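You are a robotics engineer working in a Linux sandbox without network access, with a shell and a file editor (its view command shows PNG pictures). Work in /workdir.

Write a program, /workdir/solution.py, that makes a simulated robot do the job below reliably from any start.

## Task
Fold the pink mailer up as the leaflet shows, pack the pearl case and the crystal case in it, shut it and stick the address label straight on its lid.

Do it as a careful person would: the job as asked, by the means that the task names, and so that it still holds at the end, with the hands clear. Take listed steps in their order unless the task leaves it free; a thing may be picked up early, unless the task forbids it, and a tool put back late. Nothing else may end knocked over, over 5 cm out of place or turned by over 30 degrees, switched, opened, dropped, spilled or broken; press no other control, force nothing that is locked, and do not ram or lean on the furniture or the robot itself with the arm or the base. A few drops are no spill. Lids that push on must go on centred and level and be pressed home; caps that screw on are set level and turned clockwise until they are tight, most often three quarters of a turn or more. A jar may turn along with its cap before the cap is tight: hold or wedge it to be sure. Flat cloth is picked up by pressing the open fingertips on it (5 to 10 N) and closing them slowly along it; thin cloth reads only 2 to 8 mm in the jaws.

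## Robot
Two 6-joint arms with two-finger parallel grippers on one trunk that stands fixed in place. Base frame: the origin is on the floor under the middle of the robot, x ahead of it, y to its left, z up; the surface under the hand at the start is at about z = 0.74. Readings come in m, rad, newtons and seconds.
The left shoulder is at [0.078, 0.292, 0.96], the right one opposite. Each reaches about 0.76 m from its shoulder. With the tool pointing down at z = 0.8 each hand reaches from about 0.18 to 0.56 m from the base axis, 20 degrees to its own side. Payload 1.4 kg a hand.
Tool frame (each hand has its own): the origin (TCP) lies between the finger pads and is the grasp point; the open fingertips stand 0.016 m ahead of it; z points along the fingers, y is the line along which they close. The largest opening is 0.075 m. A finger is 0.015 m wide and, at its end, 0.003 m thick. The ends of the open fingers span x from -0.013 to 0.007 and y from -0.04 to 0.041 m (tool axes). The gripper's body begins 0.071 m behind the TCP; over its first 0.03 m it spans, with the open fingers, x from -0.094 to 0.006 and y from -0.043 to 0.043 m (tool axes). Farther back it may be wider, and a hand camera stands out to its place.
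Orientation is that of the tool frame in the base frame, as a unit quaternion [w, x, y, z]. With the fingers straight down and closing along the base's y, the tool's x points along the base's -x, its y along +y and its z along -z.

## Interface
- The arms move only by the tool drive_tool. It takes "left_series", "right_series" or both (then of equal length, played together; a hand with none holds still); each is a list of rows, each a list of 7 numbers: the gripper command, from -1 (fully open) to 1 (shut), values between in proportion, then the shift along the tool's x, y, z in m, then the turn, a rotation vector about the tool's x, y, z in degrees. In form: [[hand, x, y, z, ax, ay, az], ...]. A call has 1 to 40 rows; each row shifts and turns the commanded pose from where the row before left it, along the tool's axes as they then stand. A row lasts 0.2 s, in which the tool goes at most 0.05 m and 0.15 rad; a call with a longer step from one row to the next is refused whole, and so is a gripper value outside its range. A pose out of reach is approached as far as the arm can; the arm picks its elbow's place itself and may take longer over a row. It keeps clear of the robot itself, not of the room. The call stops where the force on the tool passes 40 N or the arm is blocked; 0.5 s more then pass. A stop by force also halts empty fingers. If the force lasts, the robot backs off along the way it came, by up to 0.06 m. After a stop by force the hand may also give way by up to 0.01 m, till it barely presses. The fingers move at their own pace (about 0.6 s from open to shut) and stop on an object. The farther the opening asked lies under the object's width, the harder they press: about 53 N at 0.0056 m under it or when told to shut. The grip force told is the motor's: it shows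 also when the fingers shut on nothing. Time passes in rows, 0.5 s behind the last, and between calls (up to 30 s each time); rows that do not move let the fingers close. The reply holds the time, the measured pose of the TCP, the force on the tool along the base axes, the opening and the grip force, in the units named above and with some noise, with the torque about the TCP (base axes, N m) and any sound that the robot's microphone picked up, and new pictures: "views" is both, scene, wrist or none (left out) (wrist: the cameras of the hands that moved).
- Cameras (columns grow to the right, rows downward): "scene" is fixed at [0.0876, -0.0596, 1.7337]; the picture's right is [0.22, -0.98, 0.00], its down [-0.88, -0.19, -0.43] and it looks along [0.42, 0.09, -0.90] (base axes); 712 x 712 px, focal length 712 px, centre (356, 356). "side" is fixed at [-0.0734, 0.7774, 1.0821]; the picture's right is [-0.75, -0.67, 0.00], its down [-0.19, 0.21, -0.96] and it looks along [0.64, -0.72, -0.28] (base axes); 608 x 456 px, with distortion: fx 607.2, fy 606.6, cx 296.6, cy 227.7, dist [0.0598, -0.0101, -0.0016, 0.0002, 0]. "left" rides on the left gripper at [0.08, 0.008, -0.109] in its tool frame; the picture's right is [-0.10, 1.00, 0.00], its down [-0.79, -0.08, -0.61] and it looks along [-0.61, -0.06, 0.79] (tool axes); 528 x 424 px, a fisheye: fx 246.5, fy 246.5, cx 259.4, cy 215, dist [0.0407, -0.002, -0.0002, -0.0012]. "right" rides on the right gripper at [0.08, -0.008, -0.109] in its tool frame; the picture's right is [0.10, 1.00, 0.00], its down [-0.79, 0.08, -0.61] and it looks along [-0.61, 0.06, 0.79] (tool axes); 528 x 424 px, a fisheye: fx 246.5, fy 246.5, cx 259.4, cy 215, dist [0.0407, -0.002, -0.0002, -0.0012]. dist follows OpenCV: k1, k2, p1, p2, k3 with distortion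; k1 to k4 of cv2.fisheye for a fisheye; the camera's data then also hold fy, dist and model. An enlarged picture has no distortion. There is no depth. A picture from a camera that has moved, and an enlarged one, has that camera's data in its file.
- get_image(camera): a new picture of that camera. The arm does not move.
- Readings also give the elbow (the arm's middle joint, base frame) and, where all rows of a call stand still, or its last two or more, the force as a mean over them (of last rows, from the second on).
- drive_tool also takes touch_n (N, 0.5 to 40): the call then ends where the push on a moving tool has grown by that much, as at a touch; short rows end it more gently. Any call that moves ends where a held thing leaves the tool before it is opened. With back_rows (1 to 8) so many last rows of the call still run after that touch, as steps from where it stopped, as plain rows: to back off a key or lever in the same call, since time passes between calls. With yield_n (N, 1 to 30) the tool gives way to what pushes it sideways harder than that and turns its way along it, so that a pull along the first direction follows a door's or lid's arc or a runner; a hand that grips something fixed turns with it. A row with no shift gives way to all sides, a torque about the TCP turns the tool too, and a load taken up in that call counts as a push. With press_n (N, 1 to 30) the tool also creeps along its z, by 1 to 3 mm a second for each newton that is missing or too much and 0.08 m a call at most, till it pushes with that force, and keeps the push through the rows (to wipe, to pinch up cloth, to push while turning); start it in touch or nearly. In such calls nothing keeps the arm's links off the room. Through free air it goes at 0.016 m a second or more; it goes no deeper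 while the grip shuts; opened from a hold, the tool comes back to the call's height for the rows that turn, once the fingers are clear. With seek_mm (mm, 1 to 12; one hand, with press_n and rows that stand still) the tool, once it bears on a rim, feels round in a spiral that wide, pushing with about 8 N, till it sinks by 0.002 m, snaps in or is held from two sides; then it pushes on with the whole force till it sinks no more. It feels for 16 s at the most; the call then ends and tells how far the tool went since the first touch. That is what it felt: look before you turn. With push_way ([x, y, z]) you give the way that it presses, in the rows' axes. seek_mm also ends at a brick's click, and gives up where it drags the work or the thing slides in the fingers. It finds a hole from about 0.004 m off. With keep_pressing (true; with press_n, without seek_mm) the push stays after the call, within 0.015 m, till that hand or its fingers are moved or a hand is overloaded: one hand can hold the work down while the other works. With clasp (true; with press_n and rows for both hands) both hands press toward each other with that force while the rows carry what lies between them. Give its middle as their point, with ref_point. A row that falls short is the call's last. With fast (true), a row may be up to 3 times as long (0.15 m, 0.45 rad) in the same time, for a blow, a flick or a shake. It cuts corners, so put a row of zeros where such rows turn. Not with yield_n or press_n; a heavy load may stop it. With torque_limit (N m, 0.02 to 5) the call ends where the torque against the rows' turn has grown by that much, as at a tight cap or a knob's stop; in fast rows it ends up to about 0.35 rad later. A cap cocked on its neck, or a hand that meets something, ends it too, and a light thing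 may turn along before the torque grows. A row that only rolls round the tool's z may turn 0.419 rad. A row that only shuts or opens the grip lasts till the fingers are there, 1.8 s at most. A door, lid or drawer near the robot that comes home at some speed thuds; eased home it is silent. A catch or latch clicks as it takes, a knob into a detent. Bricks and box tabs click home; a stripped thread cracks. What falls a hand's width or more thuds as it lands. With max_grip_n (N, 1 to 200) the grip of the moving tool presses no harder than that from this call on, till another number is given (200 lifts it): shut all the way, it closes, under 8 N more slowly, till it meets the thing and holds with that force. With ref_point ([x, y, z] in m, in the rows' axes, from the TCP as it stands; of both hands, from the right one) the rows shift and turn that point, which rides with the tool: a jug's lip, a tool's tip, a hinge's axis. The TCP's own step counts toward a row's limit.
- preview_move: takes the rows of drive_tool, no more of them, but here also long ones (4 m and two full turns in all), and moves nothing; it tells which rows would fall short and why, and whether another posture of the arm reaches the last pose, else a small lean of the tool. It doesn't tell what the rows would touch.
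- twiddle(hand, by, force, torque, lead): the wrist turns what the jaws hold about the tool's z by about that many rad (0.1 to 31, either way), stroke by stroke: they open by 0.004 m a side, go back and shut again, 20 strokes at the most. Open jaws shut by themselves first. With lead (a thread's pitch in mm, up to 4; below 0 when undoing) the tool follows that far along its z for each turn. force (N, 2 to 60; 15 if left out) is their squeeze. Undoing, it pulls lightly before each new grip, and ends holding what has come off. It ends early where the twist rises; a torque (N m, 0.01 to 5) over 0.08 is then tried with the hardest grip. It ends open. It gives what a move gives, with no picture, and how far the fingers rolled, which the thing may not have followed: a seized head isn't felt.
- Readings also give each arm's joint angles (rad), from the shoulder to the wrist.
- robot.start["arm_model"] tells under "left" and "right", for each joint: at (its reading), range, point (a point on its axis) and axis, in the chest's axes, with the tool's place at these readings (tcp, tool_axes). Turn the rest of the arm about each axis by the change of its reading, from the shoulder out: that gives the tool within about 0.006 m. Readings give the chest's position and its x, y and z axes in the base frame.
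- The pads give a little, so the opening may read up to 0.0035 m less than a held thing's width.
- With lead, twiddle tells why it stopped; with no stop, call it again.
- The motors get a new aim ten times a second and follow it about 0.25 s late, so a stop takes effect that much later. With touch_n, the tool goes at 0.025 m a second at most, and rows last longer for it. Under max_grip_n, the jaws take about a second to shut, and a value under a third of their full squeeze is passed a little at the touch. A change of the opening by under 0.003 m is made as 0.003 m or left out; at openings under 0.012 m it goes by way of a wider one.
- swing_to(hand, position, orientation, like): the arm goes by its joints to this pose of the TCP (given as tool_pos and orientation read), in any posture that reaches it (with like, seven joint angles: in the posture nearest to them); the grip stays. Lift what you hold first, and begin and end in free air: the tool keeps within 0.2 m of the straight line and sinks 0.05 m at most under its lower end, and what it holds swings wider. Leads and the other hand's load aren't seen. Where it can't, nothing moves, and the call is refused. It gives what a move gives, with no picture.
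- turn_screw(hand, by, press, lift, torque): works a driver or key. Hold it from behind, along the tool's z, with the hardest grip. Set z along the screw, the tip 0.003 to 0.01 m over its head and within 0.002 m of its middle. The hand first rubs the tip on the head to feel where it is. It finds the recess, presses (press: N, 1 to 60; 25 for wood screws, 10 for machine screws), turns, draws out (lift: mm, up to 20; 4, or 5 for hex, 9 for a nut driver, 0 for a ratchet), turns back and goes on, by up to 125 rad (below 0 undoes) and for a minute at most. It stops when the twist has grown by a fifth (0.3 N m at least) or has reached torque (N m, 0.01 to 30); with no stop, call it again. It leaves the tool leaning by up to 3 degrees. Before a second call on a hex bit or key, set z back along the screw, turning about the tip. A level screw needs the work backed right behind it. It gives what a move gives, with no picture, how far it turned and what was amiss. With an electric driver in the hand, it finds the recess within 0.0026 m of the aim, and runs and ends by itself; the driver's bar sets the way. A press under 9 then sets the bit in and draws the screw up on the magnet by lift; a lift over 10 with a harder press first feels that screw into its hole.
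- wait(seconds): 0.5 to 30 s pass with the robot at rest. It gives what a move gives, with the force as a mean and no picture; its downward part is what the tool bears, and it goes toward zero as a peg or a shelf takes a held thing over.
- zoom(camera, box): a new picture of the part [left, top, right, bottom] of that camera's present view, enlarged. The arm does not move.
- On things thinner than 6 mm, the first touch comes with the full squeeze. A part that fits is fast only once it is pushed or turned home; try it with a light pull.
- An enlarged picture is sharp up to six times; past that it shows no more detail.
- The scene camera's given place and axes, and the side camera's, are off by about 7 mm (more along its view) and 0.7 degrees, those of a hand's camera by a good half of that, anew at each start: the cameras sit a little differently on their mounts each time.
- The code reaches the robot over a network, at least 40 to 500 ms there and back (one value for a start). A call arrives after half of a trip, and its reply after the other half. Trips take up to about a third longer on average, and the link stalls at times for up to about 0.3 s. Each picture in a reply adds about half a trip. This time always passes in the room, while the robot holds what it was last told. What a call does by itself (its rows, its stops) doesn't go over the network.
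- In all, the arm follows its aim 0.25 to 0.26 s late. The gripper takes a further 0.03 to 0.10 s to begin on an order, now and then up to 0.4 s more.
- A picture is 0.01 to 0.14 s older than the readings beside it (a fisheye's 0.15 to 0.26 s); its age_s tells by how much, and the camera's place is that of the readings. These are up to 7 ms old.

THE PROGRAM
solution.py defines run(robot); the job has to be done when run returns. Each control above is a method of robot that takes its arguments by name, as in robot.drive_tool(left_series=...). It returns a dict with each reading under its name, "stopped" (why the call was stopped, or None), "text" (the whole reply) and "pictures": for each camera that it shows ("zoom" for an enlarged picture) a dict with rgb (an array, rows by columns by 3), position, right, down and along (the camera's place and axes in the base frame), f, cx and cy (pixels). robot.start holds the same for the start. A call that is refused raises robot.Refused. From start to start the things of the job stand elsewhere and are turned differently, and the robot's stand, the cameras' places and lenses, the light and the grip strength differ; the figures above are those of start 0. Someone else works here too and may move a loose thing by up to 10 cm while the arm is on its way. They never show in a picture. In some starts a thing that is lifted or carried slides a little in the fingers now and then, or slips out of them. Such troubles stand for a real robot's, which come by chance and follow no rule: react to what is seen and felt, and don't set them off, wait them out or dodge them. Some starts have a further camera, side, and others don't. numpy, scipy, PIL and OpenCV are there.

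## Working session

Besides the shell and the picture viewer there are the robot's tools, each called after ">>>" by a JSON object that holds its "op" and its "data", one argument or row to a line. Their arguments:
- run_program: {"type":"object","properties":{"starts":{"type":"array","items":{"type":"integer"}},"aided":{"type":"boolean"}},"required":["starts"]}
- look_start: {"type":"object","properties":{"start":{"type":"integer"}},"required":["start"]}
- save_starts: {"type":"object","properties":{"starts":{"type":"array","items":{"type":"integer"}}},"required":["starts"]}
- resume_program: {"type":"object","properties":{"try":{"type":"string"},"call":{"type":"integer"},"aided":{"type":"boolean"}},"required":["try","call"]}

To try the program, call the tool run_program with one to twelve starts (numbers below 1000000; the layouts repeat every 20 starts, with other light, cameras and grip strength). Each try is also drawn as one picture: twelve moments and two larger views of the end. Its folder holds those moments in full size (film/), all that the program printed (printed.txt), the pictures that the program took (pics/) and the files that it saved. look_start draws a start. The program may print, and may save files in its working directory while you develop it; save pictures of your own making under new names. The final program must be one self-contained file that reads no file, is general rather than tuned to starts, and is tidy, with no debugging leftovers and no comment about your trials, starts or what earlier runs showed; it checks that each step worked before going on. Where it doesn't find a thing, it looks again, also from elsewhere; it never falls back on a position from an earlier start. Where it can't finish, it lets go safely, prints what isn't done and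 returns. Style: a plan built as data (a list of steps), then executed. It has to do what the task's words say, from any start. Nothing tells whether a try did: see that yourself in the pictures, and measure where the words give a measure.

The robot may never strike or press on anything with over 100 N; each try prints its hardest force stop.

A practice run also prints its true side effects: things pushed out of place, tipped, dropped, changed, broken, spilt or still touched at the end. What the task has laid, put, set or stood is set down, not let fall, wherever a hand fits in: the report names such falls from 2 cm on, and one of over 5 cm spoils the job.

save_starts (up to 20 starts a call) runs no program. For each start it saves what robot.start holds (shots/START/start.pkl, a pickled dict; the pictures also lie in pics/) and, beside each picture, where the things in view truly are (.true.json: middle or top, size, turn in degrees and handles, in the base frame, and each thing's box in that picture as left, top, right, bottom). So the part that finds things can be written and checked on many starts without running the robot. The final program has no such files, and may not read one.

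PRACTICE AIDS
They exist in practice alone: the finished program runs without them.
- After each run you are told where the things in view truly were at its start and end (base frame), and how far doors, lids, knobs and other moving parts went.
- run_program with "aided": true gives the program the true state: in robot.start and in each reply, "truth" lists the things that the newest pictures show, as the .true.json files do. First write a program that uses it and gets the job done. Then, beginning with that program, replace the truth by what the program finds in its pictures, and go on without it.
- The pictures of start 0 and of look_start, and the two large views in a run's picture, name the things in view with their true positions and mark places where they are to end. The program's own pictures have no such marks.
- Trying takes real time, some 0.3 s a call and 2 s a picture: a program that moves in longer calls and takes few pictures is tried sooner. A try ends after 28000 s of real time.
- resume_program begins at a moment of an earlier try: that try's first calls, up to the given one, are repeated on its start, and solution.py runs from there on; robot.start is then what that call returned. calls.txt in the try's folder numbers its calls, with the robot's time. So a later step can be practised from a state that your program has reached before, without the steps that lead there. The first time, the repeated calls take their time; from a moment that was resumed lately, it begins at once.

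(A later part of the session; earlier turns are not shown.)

```bash
cd /workdir/dev && ls && wc -l [a-s]_*.py && cat bld && cat dry
```

```text
a_core.py
aims.pkl
ap
attic
b_rig.py
beam.pkl
bld
c_flat.py
clr.py
d_cal.py
dry
dryall
e_card.py
ed.py
exp1.py
f_see.py
fl.py
g_room.py
lg
lk.py
looks.py
m_moves.py
mont
n_cases.py
off.py
p_job.py
seg
sm
snap
snaps
t1.py
t10.py
t11.py
t12.py
t13.py
t14.py
t15.py
t16.py
t17.py
t2.py
t3.py
t4.py
t5.py
t6.py
t7.py
t8.py
t9.py
t_bm.py
t_fd.py
t_tr.py
t_v.py
x_cal2.py
x_exp.py
x_f1.py
x_flip.py
x_lk2.py
x_lock.py
x_truth.py
y_dev.py
   259 a_core.py
   189 b_rig.py
   123 c_flat.py
   129 d_cal.py
    66 e_card.py
   399 f_see.py
    75 g_room.py
   411 m_moves.py
   112 n_cases.py
   612 p_job.py
  2375 total
#!/usr/bin/env python3
"""bld [-r RUN STEP] [-s STOP] extra.py ... : build dev solution from parts ([a-x]_*.py) + extras; prints the resume call"""
import sys,glob,os,pickle,base64,zlib,py_compile,re
os.chdir('/workdir/dev'); a=sys.argv[1:]; res='None'; stop=99
while a and a[0] in('-r','-s'):
    if a[0]=='-r':
        run=glob.glob('/workdir/runs/'+a[1]+'*')[0]; raw=open(f'{run}/ck_{int(a[2]):02d}.pkl','rb').read(); res=repr(base64.b64encode(zlib.compress(raw)).decode())
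        print('resume: try',os.path.basename(run),'call',pickle.loads(raw)[2]); a=a[3:]
    else: stop=int(a[1]); a=a[2:]
parts=[f for f in sorted(glob.glob('[a-s]_*.py'))]
src=''.join(open(f).read() for f in parts+['y_dev.py']+a)+f'\nSTOP={stop}\nRESUME={res}\n'
compile(src,'solution.py','exec'); open('/workdir/solution.py','w').write(src); print('built',len(src))
#!/usr/bin/env python3
"""dry [-v] layouts..: run solution.py against a mock robot that tracks perfectly (log in /tmp/dryN/log.txt)"""
import re,sys,os,pickle,copy,json,glob,numpy as np,zlib,base64,time
from scipy.spatial.transform import Rotation as Ro
class M:
    class Refused(Exception): pass
    def __init__(s):
        s.start=dict(S); s.r={k:v for k,v in S.items() if k!='pictures'}; s.width=None
        if G['RESUME']: s.r.update(pickle.loads(zlib.decompress(base64.b64decode(G['RESUME'])))[0]['rig']['reading'])
        else: s.start['truth']=[t for f in glob.glob(f'/workdir/shots/{L}/pics/*.true.json') for t in json.load(open(f))['things']]
    def rep(s,**k): return dict(s.r,text='',stopped=None,**k)
    def drive_tool(s,**k):
        for h in('left','right'):
            if h+'_series' not in k: continue
            w,x,y,z=s.r[h+'_orientation']; R=Ro.from_quat([x,y,z,w]).as_matrix(); p=np.array(s.r[h+'_tool_pos'])
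            assert len(k[h+'_series'])<=40
            for row in k[h+'_series']:
                assert np.linalg.norm(row[1:4])<=0.05 and np.linalg.norm(row[4:])<=8.59,row
                p=p+R@row[1:4]; R=R@Ro.from_rotvec(row[4:],degrees=True).as_matrix()
            x,y,z,w=Ro.from_matrix(R).as_quat(); s.r[h+'_orientation']=[w,x,y,z]; s.r[h+'_tool_pos']=list(p); s.r[h+'_finger_gap']=(1-row[0])*0.0375
        return s.rep(pictures={})
    def get_image(s,camera): return s.rep(pictures={camera:S['pictures'][camera]})
    def zoom(s,camera,box): return s.rep(pictures={'zoom':S['pictures'][camera]})
    def swing_to(s,hand,position,orientation,like=None): s.r[hand+'_orientation']=orientation; s.r[hand+'_tool_pos']=position; return s.rep()
    def wait(s,seconds): return s.rep()
    def preview_move(s,**k): return s.rep()
def survey(job):
    g=type('g',(),G); job.poses['mailer']=g.tpose('mailer'); l=g.tpose('address label'); job.poses['label']=l
    for n in g.CASES: job.poses[n]=g.tpose(n)
    job.room=g.Room(list(job.rig.lenses.values()),job.poses['mailer'],g.Block(l+0.0428*g.heading(l[2]+90),(0.12,0.118,0.075)))
    job.rig.travel({h:job.rig.direct(h,job.lookout(h)) for h in g.HANDS})
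def look(s,bent=None): s.angles.update(bent or {}); return s.close_views()
src=open('/workdir/solution.py').read()
for L in [int(a) for a in sys.argv[1:] if a!='-v'] or [15]:
    os.makedirs(f'/tmp/dry{L}',exist_ok=True); os.chdir(f'/tmp/dry{L}'); os.system('rm -f ./*')
    G={'__name__':'sol','DRY':True}; exec(compile(src,'solution.py','exec'),G); S=pickle.load(open(f'/workdir/shots/{L}/start.pkl','rb'))
    G['PLAN'][:2]=[('m',lambda j:0),('s',survey)]; G['Job'].holds=G['Job'].expect=lambda *a,**k:1; G['Job'].look=look; G['Job'].hold=lambda s,seconds:setattr(s.rig,'clicks',s.rig.clicks+2*(G['STEP'][0] in(13,14))); G['Job'].locate=lambda s,*a,**k:list(s.look_round()); G['Job'].glance=G['borne_out']=lambda *a,**k:0; G['label_on_lid']=lambda j:np.array([20,2.5]); t0=time.time()
    G['run'](M()); t=open('log.txt').read(); out=[]
    for l in t.split('\n'):
        w=l.split()
        if '=== step' in l: st=w[3]
        elif '  room ' in l: p=np.array(l.split('->')[1].split('rating')[0].strip(' []').split(),float); out.append(f'{st}:{p[0]*100:.0f},{p[1]*100:.0f},{p[2]:.0f}r{w[-1]}')
        elif '  drag ' in l and 'case' in l: out.append('F'+w[2][0])
        elif 'TROUBLE' in l: out.append(f'T{st}('+l.split('TROUBLE')[1][:50]+')')
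        elif '  pinch' in l: out.append('P'+re.sub('[^-0-9,]|^.*?=','',l).replace(',,',',')+l.split("'")[1][0])
        elif 'note way' in l: out.append(f'W{st}{w[3]}{w[4]}')
        elif '  stow ' in l: out.append('S'+w[2][0])
    print(L,' '.join(out),f'{time.time()-t0:.0f}s',t[t.index('Traceback'):][:300].strip() if 'Traceback' in t else 'ok')
```

```bash
cd /workdir/dev && cat a_core.py b_rig.py
```

```text
"""Fold the pink mailer, pack the two cases in it, shut it and label it."""
import re
from collections import namedtuple
from functools import cached_property
from itertools import chain, permutations, product

import cv2
import numpy as np
from scipy.ndimage import distance_transform_edt, map_coordinates
from scipy.optimize import least_squares
from scipy.spatial import ConvexHull, cKDTree
from scipy.spatial.transform import Rotation

HANDS = ('left', 'right')
OTHER = {'left': 'right', 'right': 'left'}
SIGN = {'left': 1, 'right': -1}             # each hand's side along the base's y
SIDE = {'left': -1, 'right': 1}             # and along the mailer's x
TABLE = 0.74
X, Y, UP = np.eye(3)
DOWN = np.diag([-1.0, 1.0, -1.0])
TIP = np.array([0.001, 0.0, 0.016])         # middle of the fingers' ends, tool frame
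OPENING = 0.075
GIVE = (0.025, 0.021, 0.059, 0.122)         # sag of shoulder, elbow and wrist joints, rad per m of the hand's overhang
SLUMP, PITCH = np.array([0.001, 0.0, -0.0022]), -0.014      # how far the shoulders lie and lean from where they are read
NEUTRAL = np.array([0.35, 0.3, 0.82])       # where the left arm's joint offsets leave its hand's place as read
SERVO = 1 / np.array([300, 300, 300, 16, 16, 10])                   # how far a joint's reading gives, rad per N m
FLEX = np.array([0.0017, 0.0017, 0.004, 0.0085, 0.0137, 0.0137])    # and how far it gives unread


class Trouble(Exception):
    """A step that could not be done."""


# ---------------------------------------------------------------- small geometry

def rot(vector):
    return cv2.Rodrigues(np.asarray(vector, float))[0]


def rotvec(matrix):
    return Rotation.from_matrix(matrix).as_rotvec()


def turn(axis, degrees):
    return rot(np.radians(degrees) * np.asarray(axis, float))


def unit(vector):
    vector = np.asarray(vector, float)
    return vector / (np.linalg.norm(vector, axis=-1, keepdims=True) + 1e-12)


def heading(degrees):
    return np.array([np.cos(np.radians(degrees)), np.sin(np.radians(degrees)), 0.0])


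def wrap(degrees, period=360.0):
    return (degrees + period / 2) % period - period / 2


def stance(body, tilt=0.0, lean=0.0):
    """Fingers down with the gripper's body toward `body`, then its back end tilted toward `lean`."""
    return turn(heading(lean + 90), tilt) @ turn(UP, body) @ DOWN


def placed(pose):
    """Origin and axes of things that lie on the table at (x, y, turn in degrees)."""
    pose = np.asarray(pose, float)
    c, s = np.cos(np.radians(pose[..., 2])), np.sin(np.radians(pose[..., 2]))
    axes = np.stack([c, -s, 0 * c, s, c, 0 * c, 0 * c, 0 * c, 0 * c + 1], -1).reshape(c.shape + (3, 3))
    return pose * [1, 1, 0] + TABLE * UP, axes


def in_room(pose, points):
    """Points of a thing's own frame in the base frame, for one pose of it or for many."""
    origin, axes = placed(pose)
    return origin[..., None, :] + np.asarray(points, float) @ np.swapaxes(axes, -1, -2)


def orthonormal(matrix):
    u, _, v = np.linalg.svd(matrix)
    return u @ v


# ---------------------------------------------------------------- arms

class Arm:
    """Closed-form kinematics of one arm, with the joint offsets found by calibration.

    A posture is (azimuth, upper arm's slope, forearm's slope, wrist's slope, side tilt, roll).
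    """

    def __init__(self, model, chest):
        used = [0, 1, 3, 4, 5, 6]
        points = np.array(model['point'])[used] + chest
        axes = unit(np.array(model['axis'])[used])
        tool = orthonormal(np.array(model['tool_axes']).T)
        tcp = np.array(model['tcp']) + chest
        self.foot = np.r_[points[0, :2], points[1, 2]]
        wrist = points[5] + axes[5] * ((points[4] - points[5]) @ axes[5])
        self.lengths = np.linalg.norm(np.diff([self.foot, *points[1:4], wrist], axis=0), axis=1)
        self.hand = tool.T @ (tcp + tool @ TIP - wrist)
        self.home = self.posture(tcp + tool @ TIP, tool)
        across = heading(np.degrees(self.home[0]) + 90)
        pitch = -np.sign(axes[1:4] @ across)
        slopes = np.diag([np.sign(axes[0, 2]), 0, 0, 0, 0, np.sign(axes[5] @ tool[:, 2])])
        slopes[1:4, 1:4] = np.tril(np.ones((3, 3))) * pitch
        tilted = turn(axes[4], 1.0) @ tool
        slopes[4, 4] = np.sign(self.posture(wrist + tilted @ self.hand, tilted)[4] - self.home[4])
        self.to_joints = np.linalg.inv(slopes)
        self.at = np.array(model['at'])[used]
        self.range = np.array(model['range'])[used]
        self.tune(np.zeros(6), np.zeros(2))
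        self.shift = np.zeros(3)            # what is left of the error at the place where the hand now works
        self.stated = self.mount = None     # the hand camera's place and axes in the tool frame: as given, as found

    def tune(self, offsets, lean):
        """Take the joints' readings to be off by so much, and the shoulder to lean so far about x and y."""
        neutral = self.posture(NEUTRAL * [1, np.sign(self.foot[1]), 1], DOWN)
        tips, axes = self.pose(neutral + np.outer([0, 1], offsets))
        read, true = tips - axes @ TIP
        self.offsets, self.lean, self.shoulder = offsets, rot([lean[0], lean[1] + PITCH, 0]), self.foot + SLUMP + read - true

    def chain(self, posture):
        """Shoulder, elbow, wrist joint, wrist centre, fingertip, and the tool's axes."""
        g = np.asarray(posture, float)
        c, s = np.cos(g)[..., None], np.sin(g)[..., None]
        out = np.concatenate([c[..., 0, :], s[..., 0, :], 0 * c[..., 0, :]], -1)
        across = np.cross(UP, out)
        points = [self.foot + self.lengths[0] * out]
        for i in (1, 2, 3):
            along = c[..., i, :] * out + s[..., i, :] * UP
            points.append(points[-1] + self.lengths[i] * along)
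        z = c[..., 4, :] * along + s[..., 4, :] * across
        x0 = s[..., 3, :] * out - c[..., 3, :] * UP
        x = c[..., 5, :] * x0 + s[..., 5, :] * np.cross(z, x0)
        axes = np.stack([x, np.cross(z, x), z], -1)
        return points + [points[-1] + axes @ self.hand], axes

    def pose(self, posture):
        points, axes = self.chain(posture)
        return points[-1], axes

    def posture(self, tip, axes):
        """The posture for a fingertip pose; NaN where the arm is too short."""
        wrist = tip - axes @ self.hand - self.foot
        out = unit(wrist * [1, 1, 0])
        z = axes[..., 2]
        slope = np.arctan2(z[..., 2], (z * out).sum(-1))
        tilt = np.arcsin(np.clip((z * np.cross(UP, out)).sum(-1), -1, 1))
        x0 = np.sin(slope)[..., None] * out - np.cos(slope)[..., None] * UP
        roll = np.arctan2((axes[..., 0] * np.cross(z, x0)).sum(-1), (axes[..., 0] * x0).sum(-1))
        r0, upper, fore, link = self.lengths
        r = (wrist * out).sum(-1) - r0 - link * np.cos(slope)
        h = wrist[..., 2] - link * np.sin(slope)
        d = np.hypot(r, h)
        with np.errstate(invalid='ignore'):
            first = np.arctan2(h, r) + np.arccos((upper ** 2 + d ** 2 - fore ** 2) / (2 * upper * d))
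            second = np.arctan2(h, r) - np.arccos((fore ** 2 + d ** 2 - upper ** 2) / (2 * fore * d))
        return np.stack([np.arctan2(out[..., 1], out[..., 0]), first, second, slope, tilt, roll], -1)

    def margin(self, posture):
        """How far (rad) the joints are from their ends; negative if out of reach."""
        joints = self.at + (posture - self.home) @ self.to_joints.T
        room = np.minimum(joints - self.range[:, 0], self.range[:, 1] - joints)
        return np.nan_to_num(room, nan=-1.0).min(-1)

    def error(self, posture):
        """How far the true posture is from the one read: the offsets, and the sag under the hand's weight."""
        points, axes = self.chain(posture)
        centre = points[-1] + axes @ [-0.01, 0, -0.11]
        out = unit((points[0] - self.foot) * [1, 1, 0])
        pitch = np.cumsum([-give * ((centre - points[i]) * out).sum(-1) for i, give in enumerate(GIVE[:3])], 0)
        side = GIVE[3] * np.cross(centre - points[3], -UP) * np.cross(unit(points[3] - points[2]), np.cross(UP, out))
        return self.offsets + np.stack([0 * pitch[0], *pitch, side.sum(-1), 0 * pitch[0]], -1)

    def pose_at(self, posture):
        """The true fingertip pose when this posture is read."""
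        tip, axes = self.pose(posture + self.error(posture))
        return self.shoulder + self.shift + (tip - self.foot) @ self.lean.T, self.lean @ axes

    def read_at(self, tip, axes):
        """The posture that is read at this true fingertip pose."""
        posture = self.posture(self.foot + (tip - self.shift - self.shoulder) @ self.lean, self.lean.T @ axes)
        return posture - self.error(posture - self.error(posture))

    def give(self, posture, push, softness):
        """How far the posture gives when the fingertip pushes with this force and torque."""
        (tip, axes), (tips, turned) = self.pose(posture), self.pose(posture + 1e-5 * np.eye(6))
        slopes = np.c_[tips - tip, rotvec(turned @ axes.T)] / 1e-5
        to_posture = np.linalg.inv(self.to_joints)
        return to_posture @ (softness * (to_posture.T @ slopes @ push))

    def arc(self, begin, end, step=0.09):
        """Fingertip poses on the way between two poses when all joints turn evenly."""
        begin, end = self.posture(*begin), self.posture(*end)
        count = int(np.nan_to_num(np.abs(end - begin).max()) / step) + 1
        return self.pose(begin + np.linspace(0, 1, count + 1)[1:, None] * (end - begin))


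# ---------------------------------------------------------------- cameras

CELL = 0.005
GRID = np.stack(np.broadcast_arrays(np.arange(-0.1, 0.95, CELL)[:, None], np.arange(-0.75, 0.75, CELL), TABLE), -1)


class View:
    """A picture with its camera's pose and lens."""

    def __init__(self, picture):
        self.rgb = picture['rgb']
        self.size = np.array(self.rgb.shape[1::-1])
        self.position = np.array(picture['position'], float)
        self.axes = orthonormal(np.array([picture['right'], picture['down'], picture['along']], float).T)
        self.focal = np.array([picture['f'], picture.get('fy', picture['f'])], float)
        self.centre = np.array([picture['cx'], picture['cy']], float)
        self.model = picture.get('model')
        self.dist = picture.get('dist')
        self.doubt = 0.002 if self.model == 'fisheye' else 0.0005     # how far the camera may be from its place, m

    @cached_property
    def colours(self):
        return Colours(self.rgb)

    def scale(self, points):
        """Pixels per m at these points."""
        return self.focal[0] / np.linalg.norm(points.mean(0) - self.position)

    def lens(self, local):
        """Pixels of points that are given in the camera's frame."""
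        if self.model == 'fisheye':
            radius = np.hypot(local[..., 0], local[..., 1])
            angle = np.arctan2(radius, local[..., 2])
            bent = angle * (1 + sum(k * angle ** (2 * i + 2) for i, k in enumerate(self.dist)))
            flat = local[..., :2] * (bent / np.maximum(radius, 1e-9))[..., None]
        else:
            flat = local[..., :2] / np.maximum(local[..., 2:], 1e-3)
            if self.model:
                k1, k2, p1, p2, k3 = self.dist
                a, b = flat[..., 0], flat[..., 1]
                r2 = np.minimum(a * a + b * b, 1.5)
                gain = 1 + k1 * r2 + k2 * r2 ** 2 + k3 * r2 ** 3
                flat = np.stack([a * gain + 2 * p1 * a * b + p2 * (r2 + 2 * a * a),
                                 b * gain + p1 * (r2 + 2 * b * b) + 2 * p2 * a * b], -1)
        return flat * self.focal + self.centre

    def project(self, points):
        return self.lens((np.asarray(points) - self.position) @ self.axes)

    def sample(self, image, pixels):
        flat = np.clip(pixels - 0.5, -9, 9999).astype(np.float32)
        return cv2.remap(image, flat[..., 0], flat[..., 1], cv2.INTER_LINEAR, borderValue=0)

    def inside(self, pixels, border=4):
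        return ((pixels > border) & (pixels < self.size - border)).all(-1)

    def from_above(self, image, height=0.0):
        """An image of this view laid on the map's grid, this high over the table."""
        return self.sample(image, self.project(GRID + height * UP))


# ---------------------------------------------------------------- moving the arms

Aim = namedtuple('Aim', 'tip axes gap push rows', defaults=(None, None, None, None, 1))
FREE = np.zeros(6)


def push(force, lever=(0, 0, 0)):
    """Force and torque at the fingertips' middle for a force that acts this far from it."""
    return np.r_[force, np.cross(lever, force)]


def completed(aim, before):
    """The aim with all that it leaves open taken from the aim before it."""
    return Aim(*(old if new is None else new for old, new in zip(before, aim)))


class Rig:
    """Moves the fingertips through true poses, keeps track of the commands and takes the pictures."""

    def __init__(self, robot):
        self.robot = robot
        self.reading, self.clicks = {}, 0
        self.note(robot.start)
        chest = np.array([0.0, 0.0, robot.start['chest position'][2]])
        self.arms = {h: Arm(robot.start['arm_model'][h], chest) for h in HANDS}
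        self.lenses = {name: View(picture) for name, picture in robot.start['pictures'].items()}
        self.fixed = {}     # a fixed camera's true place, and the turn that its given axes are off by
        self.aim, self.command, self.trim, self.adrift = {}, {}, {}, set()
        self.barred = {h: [] for h in HANDS}    # aims that the arms could not get to
        for h, arm in self.arms.items():
            view, (tip, axes) = self.lenses[h], self.read(h)
            arm.stated = arm.mount = (axes.T @ (view.position - tip), axes.T @ view.axes)
            self.restart(h, self.gap(h))

    def note(self, reply):
        self.reading.update({k: v for k, v in reply.items() if k != 'pictures'})
        self.clicks += sum(line.count('click') for line in reply.get('text', '').splitlines() if line.startswith('heard'))
        return reply

    def call(self, control, **arguments):
        try:
            return self.note(getattr(self.robot, control)(**arguments))
        except self.robot.Refused as refusal:
            for hand in HANDS:
                self.restart(hand, self.aim[hand].gap)
            raise Trouble(f'{control} was refused: {refusal}') from None

    def restart(self, hand, gap):
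        """Take the hand's present pose as its aim, as the robot does after a stop."""
        self.command[hand], self.trim[hand] = self.read(hand), np.zeros(6)
        self.aim[hand] = Aim(*self.where(hand), gap, FREE)
        self.adrift.add(hand)

    def read(self, hand):
        w, x, y, z = self.reading[hand + '_orientation']
        axes = Rotation.from_quat([x, y, z, w]).as_matrix()
        return np.array(self.reading[hand + '_tool_pos']) + axes @ TIP, axes

    def posture(self, hand):
        return self.arms[hand].posture(*self.read(hand))

    def where(self, hand):
        return self.arms[hand].pose_at(self.posture(hand))

    def gap(self, hand):
        return self.reading[hand + '_finger_gap']

    def force(self, hand):
        return np.array(self.reading[hand + '_ft_force'])

    def sweep(self, frames, step, swing):
        """One aim a row for each hand that the frames name."""
        now = {h: self.aim[h] for h in HANDS if any(h in frame for frame in frames)}
        tracks = {h: [] for h in now}
        for frame in frames:
            goals = {h: completed(frame.get(h, Aim()), now[h]) for h in now}
            legs = {h: (goal.tip - now[h].tip, rotvec(goal.axes @ now[h].axes.T), goal.push - now[h].push)
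                    for h, goal in goals.items()}
            needs = [np.linalg.norm(part) / most - 1e-6 for leg in legs.values() for part, most in zip(leg, (step, swing, 6))]
            count = int(np.ceil(max(needs + [goal.rows for goal in goals.values()])))
            for h, (shift, spin, rise) in legs.items():
                tracks[h] += [Aim(now[h].tip + shift * t, rot(spin * t) @ now[h].axes, goals[h].gap, now[h].push + rise * t)
                              for t in np.arange(1, count + 1) / count]
            now = goals
        return tracks

    def play(self, ways, step=0.03, swing=0.11, rest=0, carrying=False, **options):
        """Lead each hand through its list of aims, all in step. Returns why they stopped early, if they did."""
        frames = [{h: way[i] for h, way in ways.items() if i < len(way)} for i in range(max(map(len, ways.values())))]
        tracks = self.sweep(frames + [{}] * rest, step, swing)
        for h, track in tracks.items():
            postures = self.arms[h].read_at(np.array([t.tip for t in track]), np.array([t.axes for t in track]))
            margins = self.arms[h].margin(postures)
            if margins.min() < min(0.004, self.arms[h].margin(self.posture(h)) - 0.01):
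                self.bar(h, track[margins.argmin()])
        while any(tracks.values()):
            before = dict(self.aim)
            series = {h + '_series': self.rows(h, track[:40]) for h, track in tracks.items()}
            reply = self.call('drive_tool', **series, **options)
            stop, short = reply['stopped'], dict(re.findall(r'(left|right) hand out of reach.*?rows? (\d+)', reply['text']))
            for h in HANDS if stop else short:
                self.restart(h, self.aim[h].gap)
            for h in short.keys() & tracks.keys():
                self.bar(h, tracks[h][int(short[h]) - 1])
            if not stop:
                tracks = {h: track[40:] for h, track in tracks.items()}
                continue
            row = re.search(r'stopped in row (\d+)', reply['text'])
            if carrying or not row or 'held thing left' not in reply['text']:
                return stop
            ahead = {h: [before[h]] + tracks.get(h, [before[h]] * max(map(len, tracks.values()))) for h in HANDS}
            tracks = self.sweep([dict(zip(HANDS, pair)) for pair in zip(*ahead.values())][int(row[1]) - 1:], 0.04, 0.12)
        return None

    def bar(self, hand, aim):
        self.barred[hand].append(aim)
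        raise Trouble(f'a pose lies out of the {hand} arm\'s reach')

    def settle(self, hand):
        """Make up for what the joints' friction leaves of the last move."""
        for _ in range(3):
            if np.linalg.norm(self.where(hand)[0] - self.aim[hand].tip) > 0.0006:
                lag = self.arms[hand].read_at(*self.aim[hand][:2]) - self.posture(hand)
                self.trim[hand] = np.clip(self.trim[hand] + lag, -0.04, 0.04)
                self.play({hand: [Aim()]}, rest=2)

    def correct(self, hand, error):
        """Take it that the hand is this far from where it was thought to be."""
        self.arms[hand].shift = self.arms[hand].shift + error
        self.aim[hand] = self.aim[hand]._replace(tip=self.aim[hand].tip + error)

    def travel(self, ways, **options):
        """Swing hands through free air along their lists of aims."""
        self.trim.update({h: np.zeros(6) for h in ways})
        stop = self.play(ways, step=0.04, swing=0.12, **options)
        if stop:
            raise Trouble(f'a hand was held up on its way: {stop}')
        for h in self.adrift & set(ways):
            self.anchor(h)

    def direct(self, hand, goal):
        """The aims that lead to a goal with all joints turning evenly."""
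        return [Aim(*pose, goal.gap, FREE) for pose in zip(*self.arms[hand].arc(self.aim[hand][:2], goal[:2]))]

    def anchor(self, hand):
        """Give the hand its present command anew as an absolute pose, since a stop leaves it unknown."""
        tip, axes = self.command[hand]
        x, y, z, w = Rotation.from_matrix(axes).as_quat().tolist()
        self.call('swing_to', hand=hand, position=(tip - axes @ TIP).tolist(), orientation=[w, x, y, z],
                  like=list(self.reading[hand + '_joint angles']))
        self.adrift.discard(hand)

    def rows(self, hand, track):
        arm, rows = self.arms[hand], []
        for aim in track:
            posture = arm.read_at(aim.tip, aim.axes)
            tip, axes = arm.pose(posture + self.trim[hand] + arm.give(posture, aim.push, SERVO + FLEX))
            old_tip, old_axes = self.command[hand]
            shift = old_axes.T @ (tip - axes @ TIP - old_tip + old_axes @ TIP)
            grip = np.clip(1 - 2 * aim.gap / OPENING, -1, 1)
            rows.append([float(v) for v in (grip, *shift, *np.degrees(rotvec(old_axes.T @ axes)))])
            self.command[hand], self.aim[hand] = (tip, axes), aim
        return rows

    def camera(self, name):
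        """A camera's true place, its true axes and the axes that the robot gives for it."""
        if name in HANDS:
            arm, (tip, axes) = self.arms[name], self.where(name)
            return tip + axes @ arm.mount[0], axes @ arm.mount[1], self.read(name)[1] @ arm.stated[1]
        lens = self.lenses[name]
        position, error = self.fixed.get(name, (lens.position, np.eye(3)))
        return position, error @ lens.axes, lens.axes

    def see(self, name, points=None, border=10):
        """A new view of a camera, put where the camera truly is; with points, enlarged round them. None if they are out of it."""
        if points is None:
            picture = self.call('get_image', camera=name)['pictures'][name]
        else:
            lens, (position, axes, _) = self.lenses[name], self.camera(name)
            pixels = lens.lens((np.reshape(points, (-1, 3)) - position) @ axes)
            low, high = np.maximum(pixels.min(0) - border, 0), np.minimum(pixels.max(0) + border, lens.size)
            if (high - low).min() < border:
                return None
            picture = self.call('zoom', camera=name, box=[int(v) for v in (*low, *high)])['pictures']['zoom']
        view, (position, axes, given) = View(picture), self.camera(name)
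        view.position, view.axes = position, axes @ given.T @ view.axes
        return view
```

```bash
cd /workdir/dev && cat c_flat.py e_card.py g_room.py
```

```text
# ---------------------------------------------------------------- the flat blank in pictures

def mirrored(half):
    return np.array(half + [(-x, y) for x, y in half[::-1] if x]) / 1000


EAR = [(89.4, 54.7), (133, 54.7), (137, 58.7), (137, 88.8), (112.3, 103), (89.4, 104.7)]
WING = [(82.4, 108), (90, 109.5), (98, 113.5), (104.5, 119), (115, 131), (127.7, 151), (127.7, 185.3), (82.4, 201)]
TUCK = [(77.5, 207), (77.5, 233), (75.5, 241.5), (70.5, 249), (63.5, 253.3), (55.5, 254.7)]
NOTCH = [(0, -95.3), (5.5, -96.8), (9.5, -100.8), (11, -106.3)]
OUTLINE = mirrored(
    NOTCH + [(89.4, -106.3)] + [(x, -y) for x, y in EAR[:0:-1]]
    + [(92, -54.7), (92, -53), (146.7, -53), (146.7, -49.7), (204.7, -46.6), (204.7, -37.5), (207, -36),
       (207, 36), (204.7, 37.5), (204.7, 46.6), (146.7, 49.7), (146.7, 53), (92, 53), (92, 54.7)]
    + EAR[1:] + [(89.4, 106.3), (82.4, 106.3)] + WING + [(82.4, 207)] + TUCK)
SLOTS = [np.array([(x + a, y + b) for a, b in ((-2.1, -11), (-2.1, 11), (2.1, 11), (2.1, -11))]) / 1000
         for x in (-86.3, 86.3) for y in (-27.3, 27.3)]
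CARD = 0.0016


def edge_points(polygons, step=0.004):
    """Points along the edges of level polygons, and the edges' directions."""
    points, directions = [], []
    for polygon in polygons:
        for a, b in zip(polygon, np.roll(polygon, -1, 0)):
            length = np.linalg.norm(b - a)
            if length > 0.007:
                along = np.arange(0.002, length - 0.0015, step)
                along += (length - along[-1] - along[0]) / 2
                points += list(a + along[:, None] * (b - a) / length)
                directions += [(b - a) / length] * len(along)
    return np.c_[points, np.zeros(len(points))], np.c_[directions, np.zeros(len(points))]


def blank_edges():
    points, directions = edge_points([OUTLINE] + SLOTS)
    x, y = np.abs(points[:, 0]), np.abs(points[:, 1])
    clear = (x < 0.206) & ~((np.abs(y - 0.054) < 0.0015) & (x < 0.137))
    return points[clear] + CARD * UP, directions[clear]


def pinkness(rgb):
    """1 on the mailer's card and 0 elsewhere, whatever the light."""
    smooth = cv2.GaussianBlur(rgb.astype(np.float32), (0, 0), 0.7)
    red, green, blue = np.moveaxis(smooth, -1, 0)
    tint = (red + blue - 2 * green) / (red + green + blue + 120)
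    card = tint[(red > 110) & (tint > 0.05)]
    level = 0.5 * np.median(card) if card.size > 100 else 0.05
    return np.clip(tint / level - 0.5, 0, 1) * np.clip((red - 55) / 40, 0, 1), smooth


def find_blank(view):
    """The pose of the flat blank that best covers the pink in the picture, and the share that is seen."""
    pink, smooth = pinkness(view.from_above(view.rgb))
    wood = (smooth[..., 0] > 1.2 * smooth[..., 1]) & (smooth[..., 2] < 0.85 * smooth[..., 1])
    score = (pink - 0.15 - wood * (1 - pink)).astype(np.float32)
    best = (-np.inf,)
    for angle in range(-180, 180, 3):
        shape = np.zeros((111, 111), np.float32)
        corners = OUTLINE @ turn(UP, angle)[:2, :2].T / CELL + 55
        cv2.fillPoly(shape, [np.round(corners[:, ::-1] * 16).astype(np.int32)], 1.0, cv2.LINE_8, 4)
        _, top, _, (column, row) = cv2.minMaxLoc(cv2.matchTemplate(score, shape, cv2.TM_CCORR))
        best = max(best, (top / shape.sum(), *GRID[row + 55, column + 55, :2], angle))
    return np.array(best[1:]), best[0]


def fit_to_blank(view, pose, reaches=(30, 20, 12, 8, 5, 3, 3, 2)):
    """Shift and turn the view's camera till the flat blank's edges fit. Returns how many edge points do."""
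    origin, axes = placed(pose)
    points, directions = blank_edges()
    points, directions = origin + points @ axes.T, directions @ axes.T
    pink, smooth = pinkness(view.rgb)
    light = 0.4 * smooth[..., 0] + 0.6 * smooth[..., 2]
    dark = (smooth[..., 0] < 60).astype(np.float32)
    pivot = view.position + view.axes[:, 2] * (view.position[2] - TABLE) * 0.8
    for reach in reaches:
        pixels = view.project(points)
        tangent = unit(view.project(points + 0.001 * directions) - pixels)
        normal = np.c_[-tangent[:, 1], tangent[:, 0]]
        stride = max(0.25, reach / 20)
        k = int(round(max(1.0, reach / 8) / stride))
        offsets = np.arange(-int(reach / stride) - 2 * k, int(reach / stride) + 2 * k + 1) * stride
        lines = pixels[:, None] + offsets[:, None] * normal[:, None]
        p, b, d = (view.sample(image, lines) for image in (pink, light, dark))
        offsets = offsets[2 * k:-2 * k]
        step = (p[:, :-4 * k] + p[:, k:-3 * k] - p[:, 3 * k:-k] - p[:, 4 * k:]) / 2
        if reach <= 5:
            merit = (b[:, k:-3 * k] - b[:, 3 * k:-k]) / (b[:, :-4 * k] + 20) * (step > 0.25) / 0.08
        else:
            merit = step * (1 - np.maximum(d[:, 4 * k:], d[:, 3 * k:-k])) * (1 - 0.3 * np.abs(offsets) / reach) / 0.4
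        miss, good = peaks(merit, offsets)
        good &= view.inside(pixels) & ((points - view.position) @ view.axes[:, 2] > 0.02)
        if good.sum() < 15:
            return 0
        slopes = []
        for nudge in np.eye(6) * 1e-4:
            moved = (points[good] - pivot - nudge[:3]) @ rot(nudge[3:]) + pivot
            slopes.append(((view.project(moved) - pixels[good]) * normal[good]).sum(1) / 1e-4)
        prior = np.diag([2500.0] * 3 + [100.0] * 3) * (10 if reach > 8 else 1)
        change, left = robust_step(np.array(slopes).T, miss[good], max(0.35, reach / 6), prior)
        view.position = pivot + rot(change[3:]) @ (view.position - pivot) + change[:3]
        view.axes = rot(change[3:]) @ view.axes
        pivot = pivot + change[:3]
    return int((np.abs(left) < 0.7).sum())


def peaks(merit, offsets):
    """Where each row of merits is highest, and whether that is a true peak above 1."""
    top = merit.argmax(1)
    inner = np.clip(top, 1, merit.shape[1] - 2)
    a, b, c = (merit[np.arange(len(top)), inner + i] for i in (-1, 0, 1))
    fine = np.clip(0.5 * (a - c) / (a - 2 * b + c - 1e-9), -1, 1)
    return offsets[inner] + fine * (offsets[1] - offsets[0]), (b > 1) & (top == inner)


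def robust_step(slopes, miss, scale, prior, pull=0.0):
    change = np.zeros(slopes.shape[1])
    for widen in (3, 3, 2, 1, 1, 1, 1):
        weight = 1 / (1 + ((miss - slopes @ change) / (scale * widen)) ** 2) ** 2 / scale ** 2
        change = np.linalg.solve(slopes.T @ (slopes * weight[:, None]) + prior, slopes.T @ (weight * miss) + pull)
    return change, miss - slopes @ change


# ---------------------------------------------------------------- the mailer as hinged panels

def cut_panels():
    """Each panel's parent, a point on its crease, the way it runs from there when flat, and its outline (mm)."""
    def band(half, near, far):
        return [(-half, near), (half, near), (half, far), (-half, far)]

    def both(half):
        return [tuple(p) for p in mirrored(half) * 1000]

    panels = {'base': (None, (0, 0), (0, 0), band(92, -52.4, 52.4)),
              'front': ('base', (0, -52.4), (0, -1), both(NOTCH + [(89.4, -106.3), (89.4, -52.4)])),
              'back': ('base', (0, 52.4), (0, 1), band(89.4, 52.4, 106.4)),
              'lid': ('back', (0, 106.4), (0, 1), band(82.4, 106.4, 207.3)),
              'tuck': ('lid', (0, 207.3), (0, 1), both(TUCK))}
    parts = [('front ear', 'front', 89.4, [(x, -y) for x, y in EAR]), ('back ear', 'back', 89.4, EAR),
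             ('wing', 'lid', 82.4, WING), ('outer', 'base', 92, [(92, -53), (146.6, -53), (146.6, 53), (92, 53)]),
             ('top', 'outer', 146.6, [(146.6, -49.7), (152.4, -49.7), (152.4, 49.7), (146.6, 49.7)]),
             ('inner', 'top', 152.4, [(152.4, -49.7), (204.7, -46.6), (204.7, 46.6), (152.4, 49.7)])]
    for side, way in (('left', -1), ('right', 1)):
        for name, parent, crease, outline in parts:
            panels[f'{side} {name}'] = (parent if parent in panels else f'{side} {parent}', (way * crease, 0), (way, 0),
                                        [(way * x, y) for x, y in outline])
    return panels


PANELS = cut_panels()
PIVOT = 0.8     # height of the creases' axes over the table, mm


def fold(angles):
    """Turn and shift (mm) that take each panel from the flat blank to its place at these crease angles."""
    moves = {'base': (np.eye(3), np.zeros(3))}
    for name, (parent, crease, way, _) in list(PANELS.items())[1:]:
        spin, point = turn(np.cross([*way, 0], UP), angles.get(name, 0.0)), np.array([*crease, PIVOT])
        axes, shift = moves[parent]
        moves[name] = (axes @ spin, axes @ (point - spin @ point) + shift)
    return moves


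def on_panel(name, point, angles):
    """Where a point of the flat blank (mm) lies when it is folded."""
    axes, shift = fold(angles)[name]
    return axes @ point + shift


def cover_panels(step=9.0):
    """Points all over each panel of the flat blank (mm)."""
    covers = {}
    for name, (_, _, _, outline) in PANELS.items():
        outline = np.array(outline, np.float32)
        lines = [np.linspace(a, b, int((b - a) / step) + 2) for a, b in zip(outline.min(0), outline.max(0))]
        points = [p for p in np.stack(np.meshgrid(*lines), -1).reshape(-1, 2) if cv2.pointPolygonTest(outline, p.tolist(), True) > -0.1]
        covers[name] = np.array([(*p, PIVOT) for p in points + list(outline)])
    return covers


COVERS = cover_panels()


def card_points(angles, outline=False):
    """Points on the folded card, or only its panels' corners, in the mailer's frame (m)."""
    parts = {name: COVERS[name][-len(PANELS[name][3]):] if outline else COVERS[name] for name in PANELS}
    return np.vstack([parts[name] @ axes.T + shift for name, (axes, shift) in fold(angles).items()]) / 1000


# ---------------------------------------------------------------- the room that the hands have

Block = namedtuple('Block', 'pose size foot', defaults=(0.0,))
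BEAM = [Block((0.085, 0, 0), (0.17, 0.86, 0.085), 0.06), Block((0.0, 0, 0), (0.18, 0.3, 0.6))] + [
    Block((0.078, y, 0), (0.09, 0.1, 0.15), 0.14) for y in (-0.292, 0.292)]
HULL = np.array(  # balls that fill the hand: x, y, z from the fingertips' middle, radius (mm), and which finger they ride on
    [(85, 0, -134, 20, 0), (40, 0, -138, 9, 0), (-43, 0, -125, 30, 0), (-43, 0, -190, 34, 0)]
    + [(x, side * 35, z, 15, 0) for side in (-1, 1) for x, z in ((-3, -98), (-44, -98), (-84, -93))]
    + [(x, side * y, z, r, side) for side in (-1, 1) for x, y, z, r in (
        (1, 1, -4, 5), (1, 3, -24, 7), (-20, 3, -24, 6), (-2, 7, -48, 11), (-44, 7, -52, 10), (-4, 14, -76, 15), (-82, 14, -78, 16))], float)
BALLS = HULL[:, 3] / 1000
FINGERTIPS = HULL[:, 2] > -10
LEAN_BACK = 0.4     # how far things that stand on the table give way per m of height; the leaflet leans back by more


def hull(tips, axes, gaps):
    """The middles of the hand's balls."""
    local = HULL[:, :3] / 1000 + np.asarray(gaps)[..., None, None] / 2 * HULL[:, 4:] * Y
    return tips[..., None, :] + local @ np.swapaxes(axes, -1, -2)


def apart(arms, poses):
    """How far the two hands and wrists are from each other at these poses: {hand: (tips, axes, gaps)}."""
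    balls = []
    for hand, (tips, axes, gaps) in poses.items():
        (_, _, joint, wrist, _), _ = arms[hand].chain(arms[hand].posture(tips, axes))
        motor = unit(np.cross(wrist - joint, np.cross(UP, wrist - arms[hand].foot)))
        balls.append(np.concatenate([hull(tips, axes, gaps), np.stack([joint, wrist, wrist + 0.07 * motor], -2)], -2))
    radii = np.r_[BALLS, 0.038, 0.036, 0.036]
    gaps = np.linalg.norm(balls[0][..., None, :] - balls[1][..., None, :, :], axis=-1) - radii[:, None] - radii
    return np.nan_to_num(gaps, nan=1.0).min((-1, -2))


def from_blocks(blocks, points):
    """How far points are from the nearest of these upright blocks; negative inside."""
    least = np.full(points.shape[:-1], 1.0)
    for pose, size, foot in blocks:
        origin, axes = placed(pose)
        out = np.abs((points - origin) @ axes - (foot + size[2] / 2) * UP) - np.array(size) / 2
        least = np.minimum(least, np.linalg.norm(np.maximum(out, 0), axis=-1) + np.minimum(out.max(-1), 0))
    return least


def depth_in(mask):
    """How far each cell of the map lies inside the mask; negative outside."""
    return (distance_transform_edt(mask) - distance_transform_edt(~mask)) * CELL


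def on_map(chart, points):
    return map_coordinates(chart, np.moveaxis(points[..., :2] - GRID[0, 0, :2], -1, 0) / CELL, order=1, mode='nearest')


def disc(radius):
    return cv2.getStructuringElement(cv2.MORPH_ELLIPSE, (2 * int(radius / CELL) + 1,) * 2)


class Room:
    """A map of the bare table top, and the things on it that must not be touched."""

    def __init__(self, views, mailer, feeder):
        self.feeder = feeder
        bare = np.any([view.from_above(view.colours.wood) > 0.5 for view in views], 0).astype(np.uint8)
        bare = cv2.morphologyEx(bare, cv2.MORPH_OPEN, disc(0.005))
        corners = (in_room(mailer, np.c_[OUTLINE, 0 * OUTLINE[:, 0]]) - GRID[0, 0])[:, 1::-1] / CELL
        blank = cv2.fillPoly(np.zeros_like(bare), [corners.round().astype(np.int32)], 1)
        _, parts = cv2.connectedComponents(bare | cv2.dilate(blank, disc(0.005)) | (from_blocks([feeder], GRID) < 0.02))
        top = cv2.morphologyEx((parts == parts[blank > 0][0]).astype(np.uint8), cv2.MORPH_CLOSE, disc(0.045)) > 0
        self.top = depth_in(top)
        self.open = depth_in(top | (GRID[..., 0] < 0.3))

    def clearance(self, points):
        """How far points are from the feeder, from the robot's body and from whatever else stands on the table."""
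        return np.minimum(from_blocks(BEAM + [self.feeder], points), on_map(self.open, points) + LEAN_BACK * (points[..., 2] - TABLE))
```

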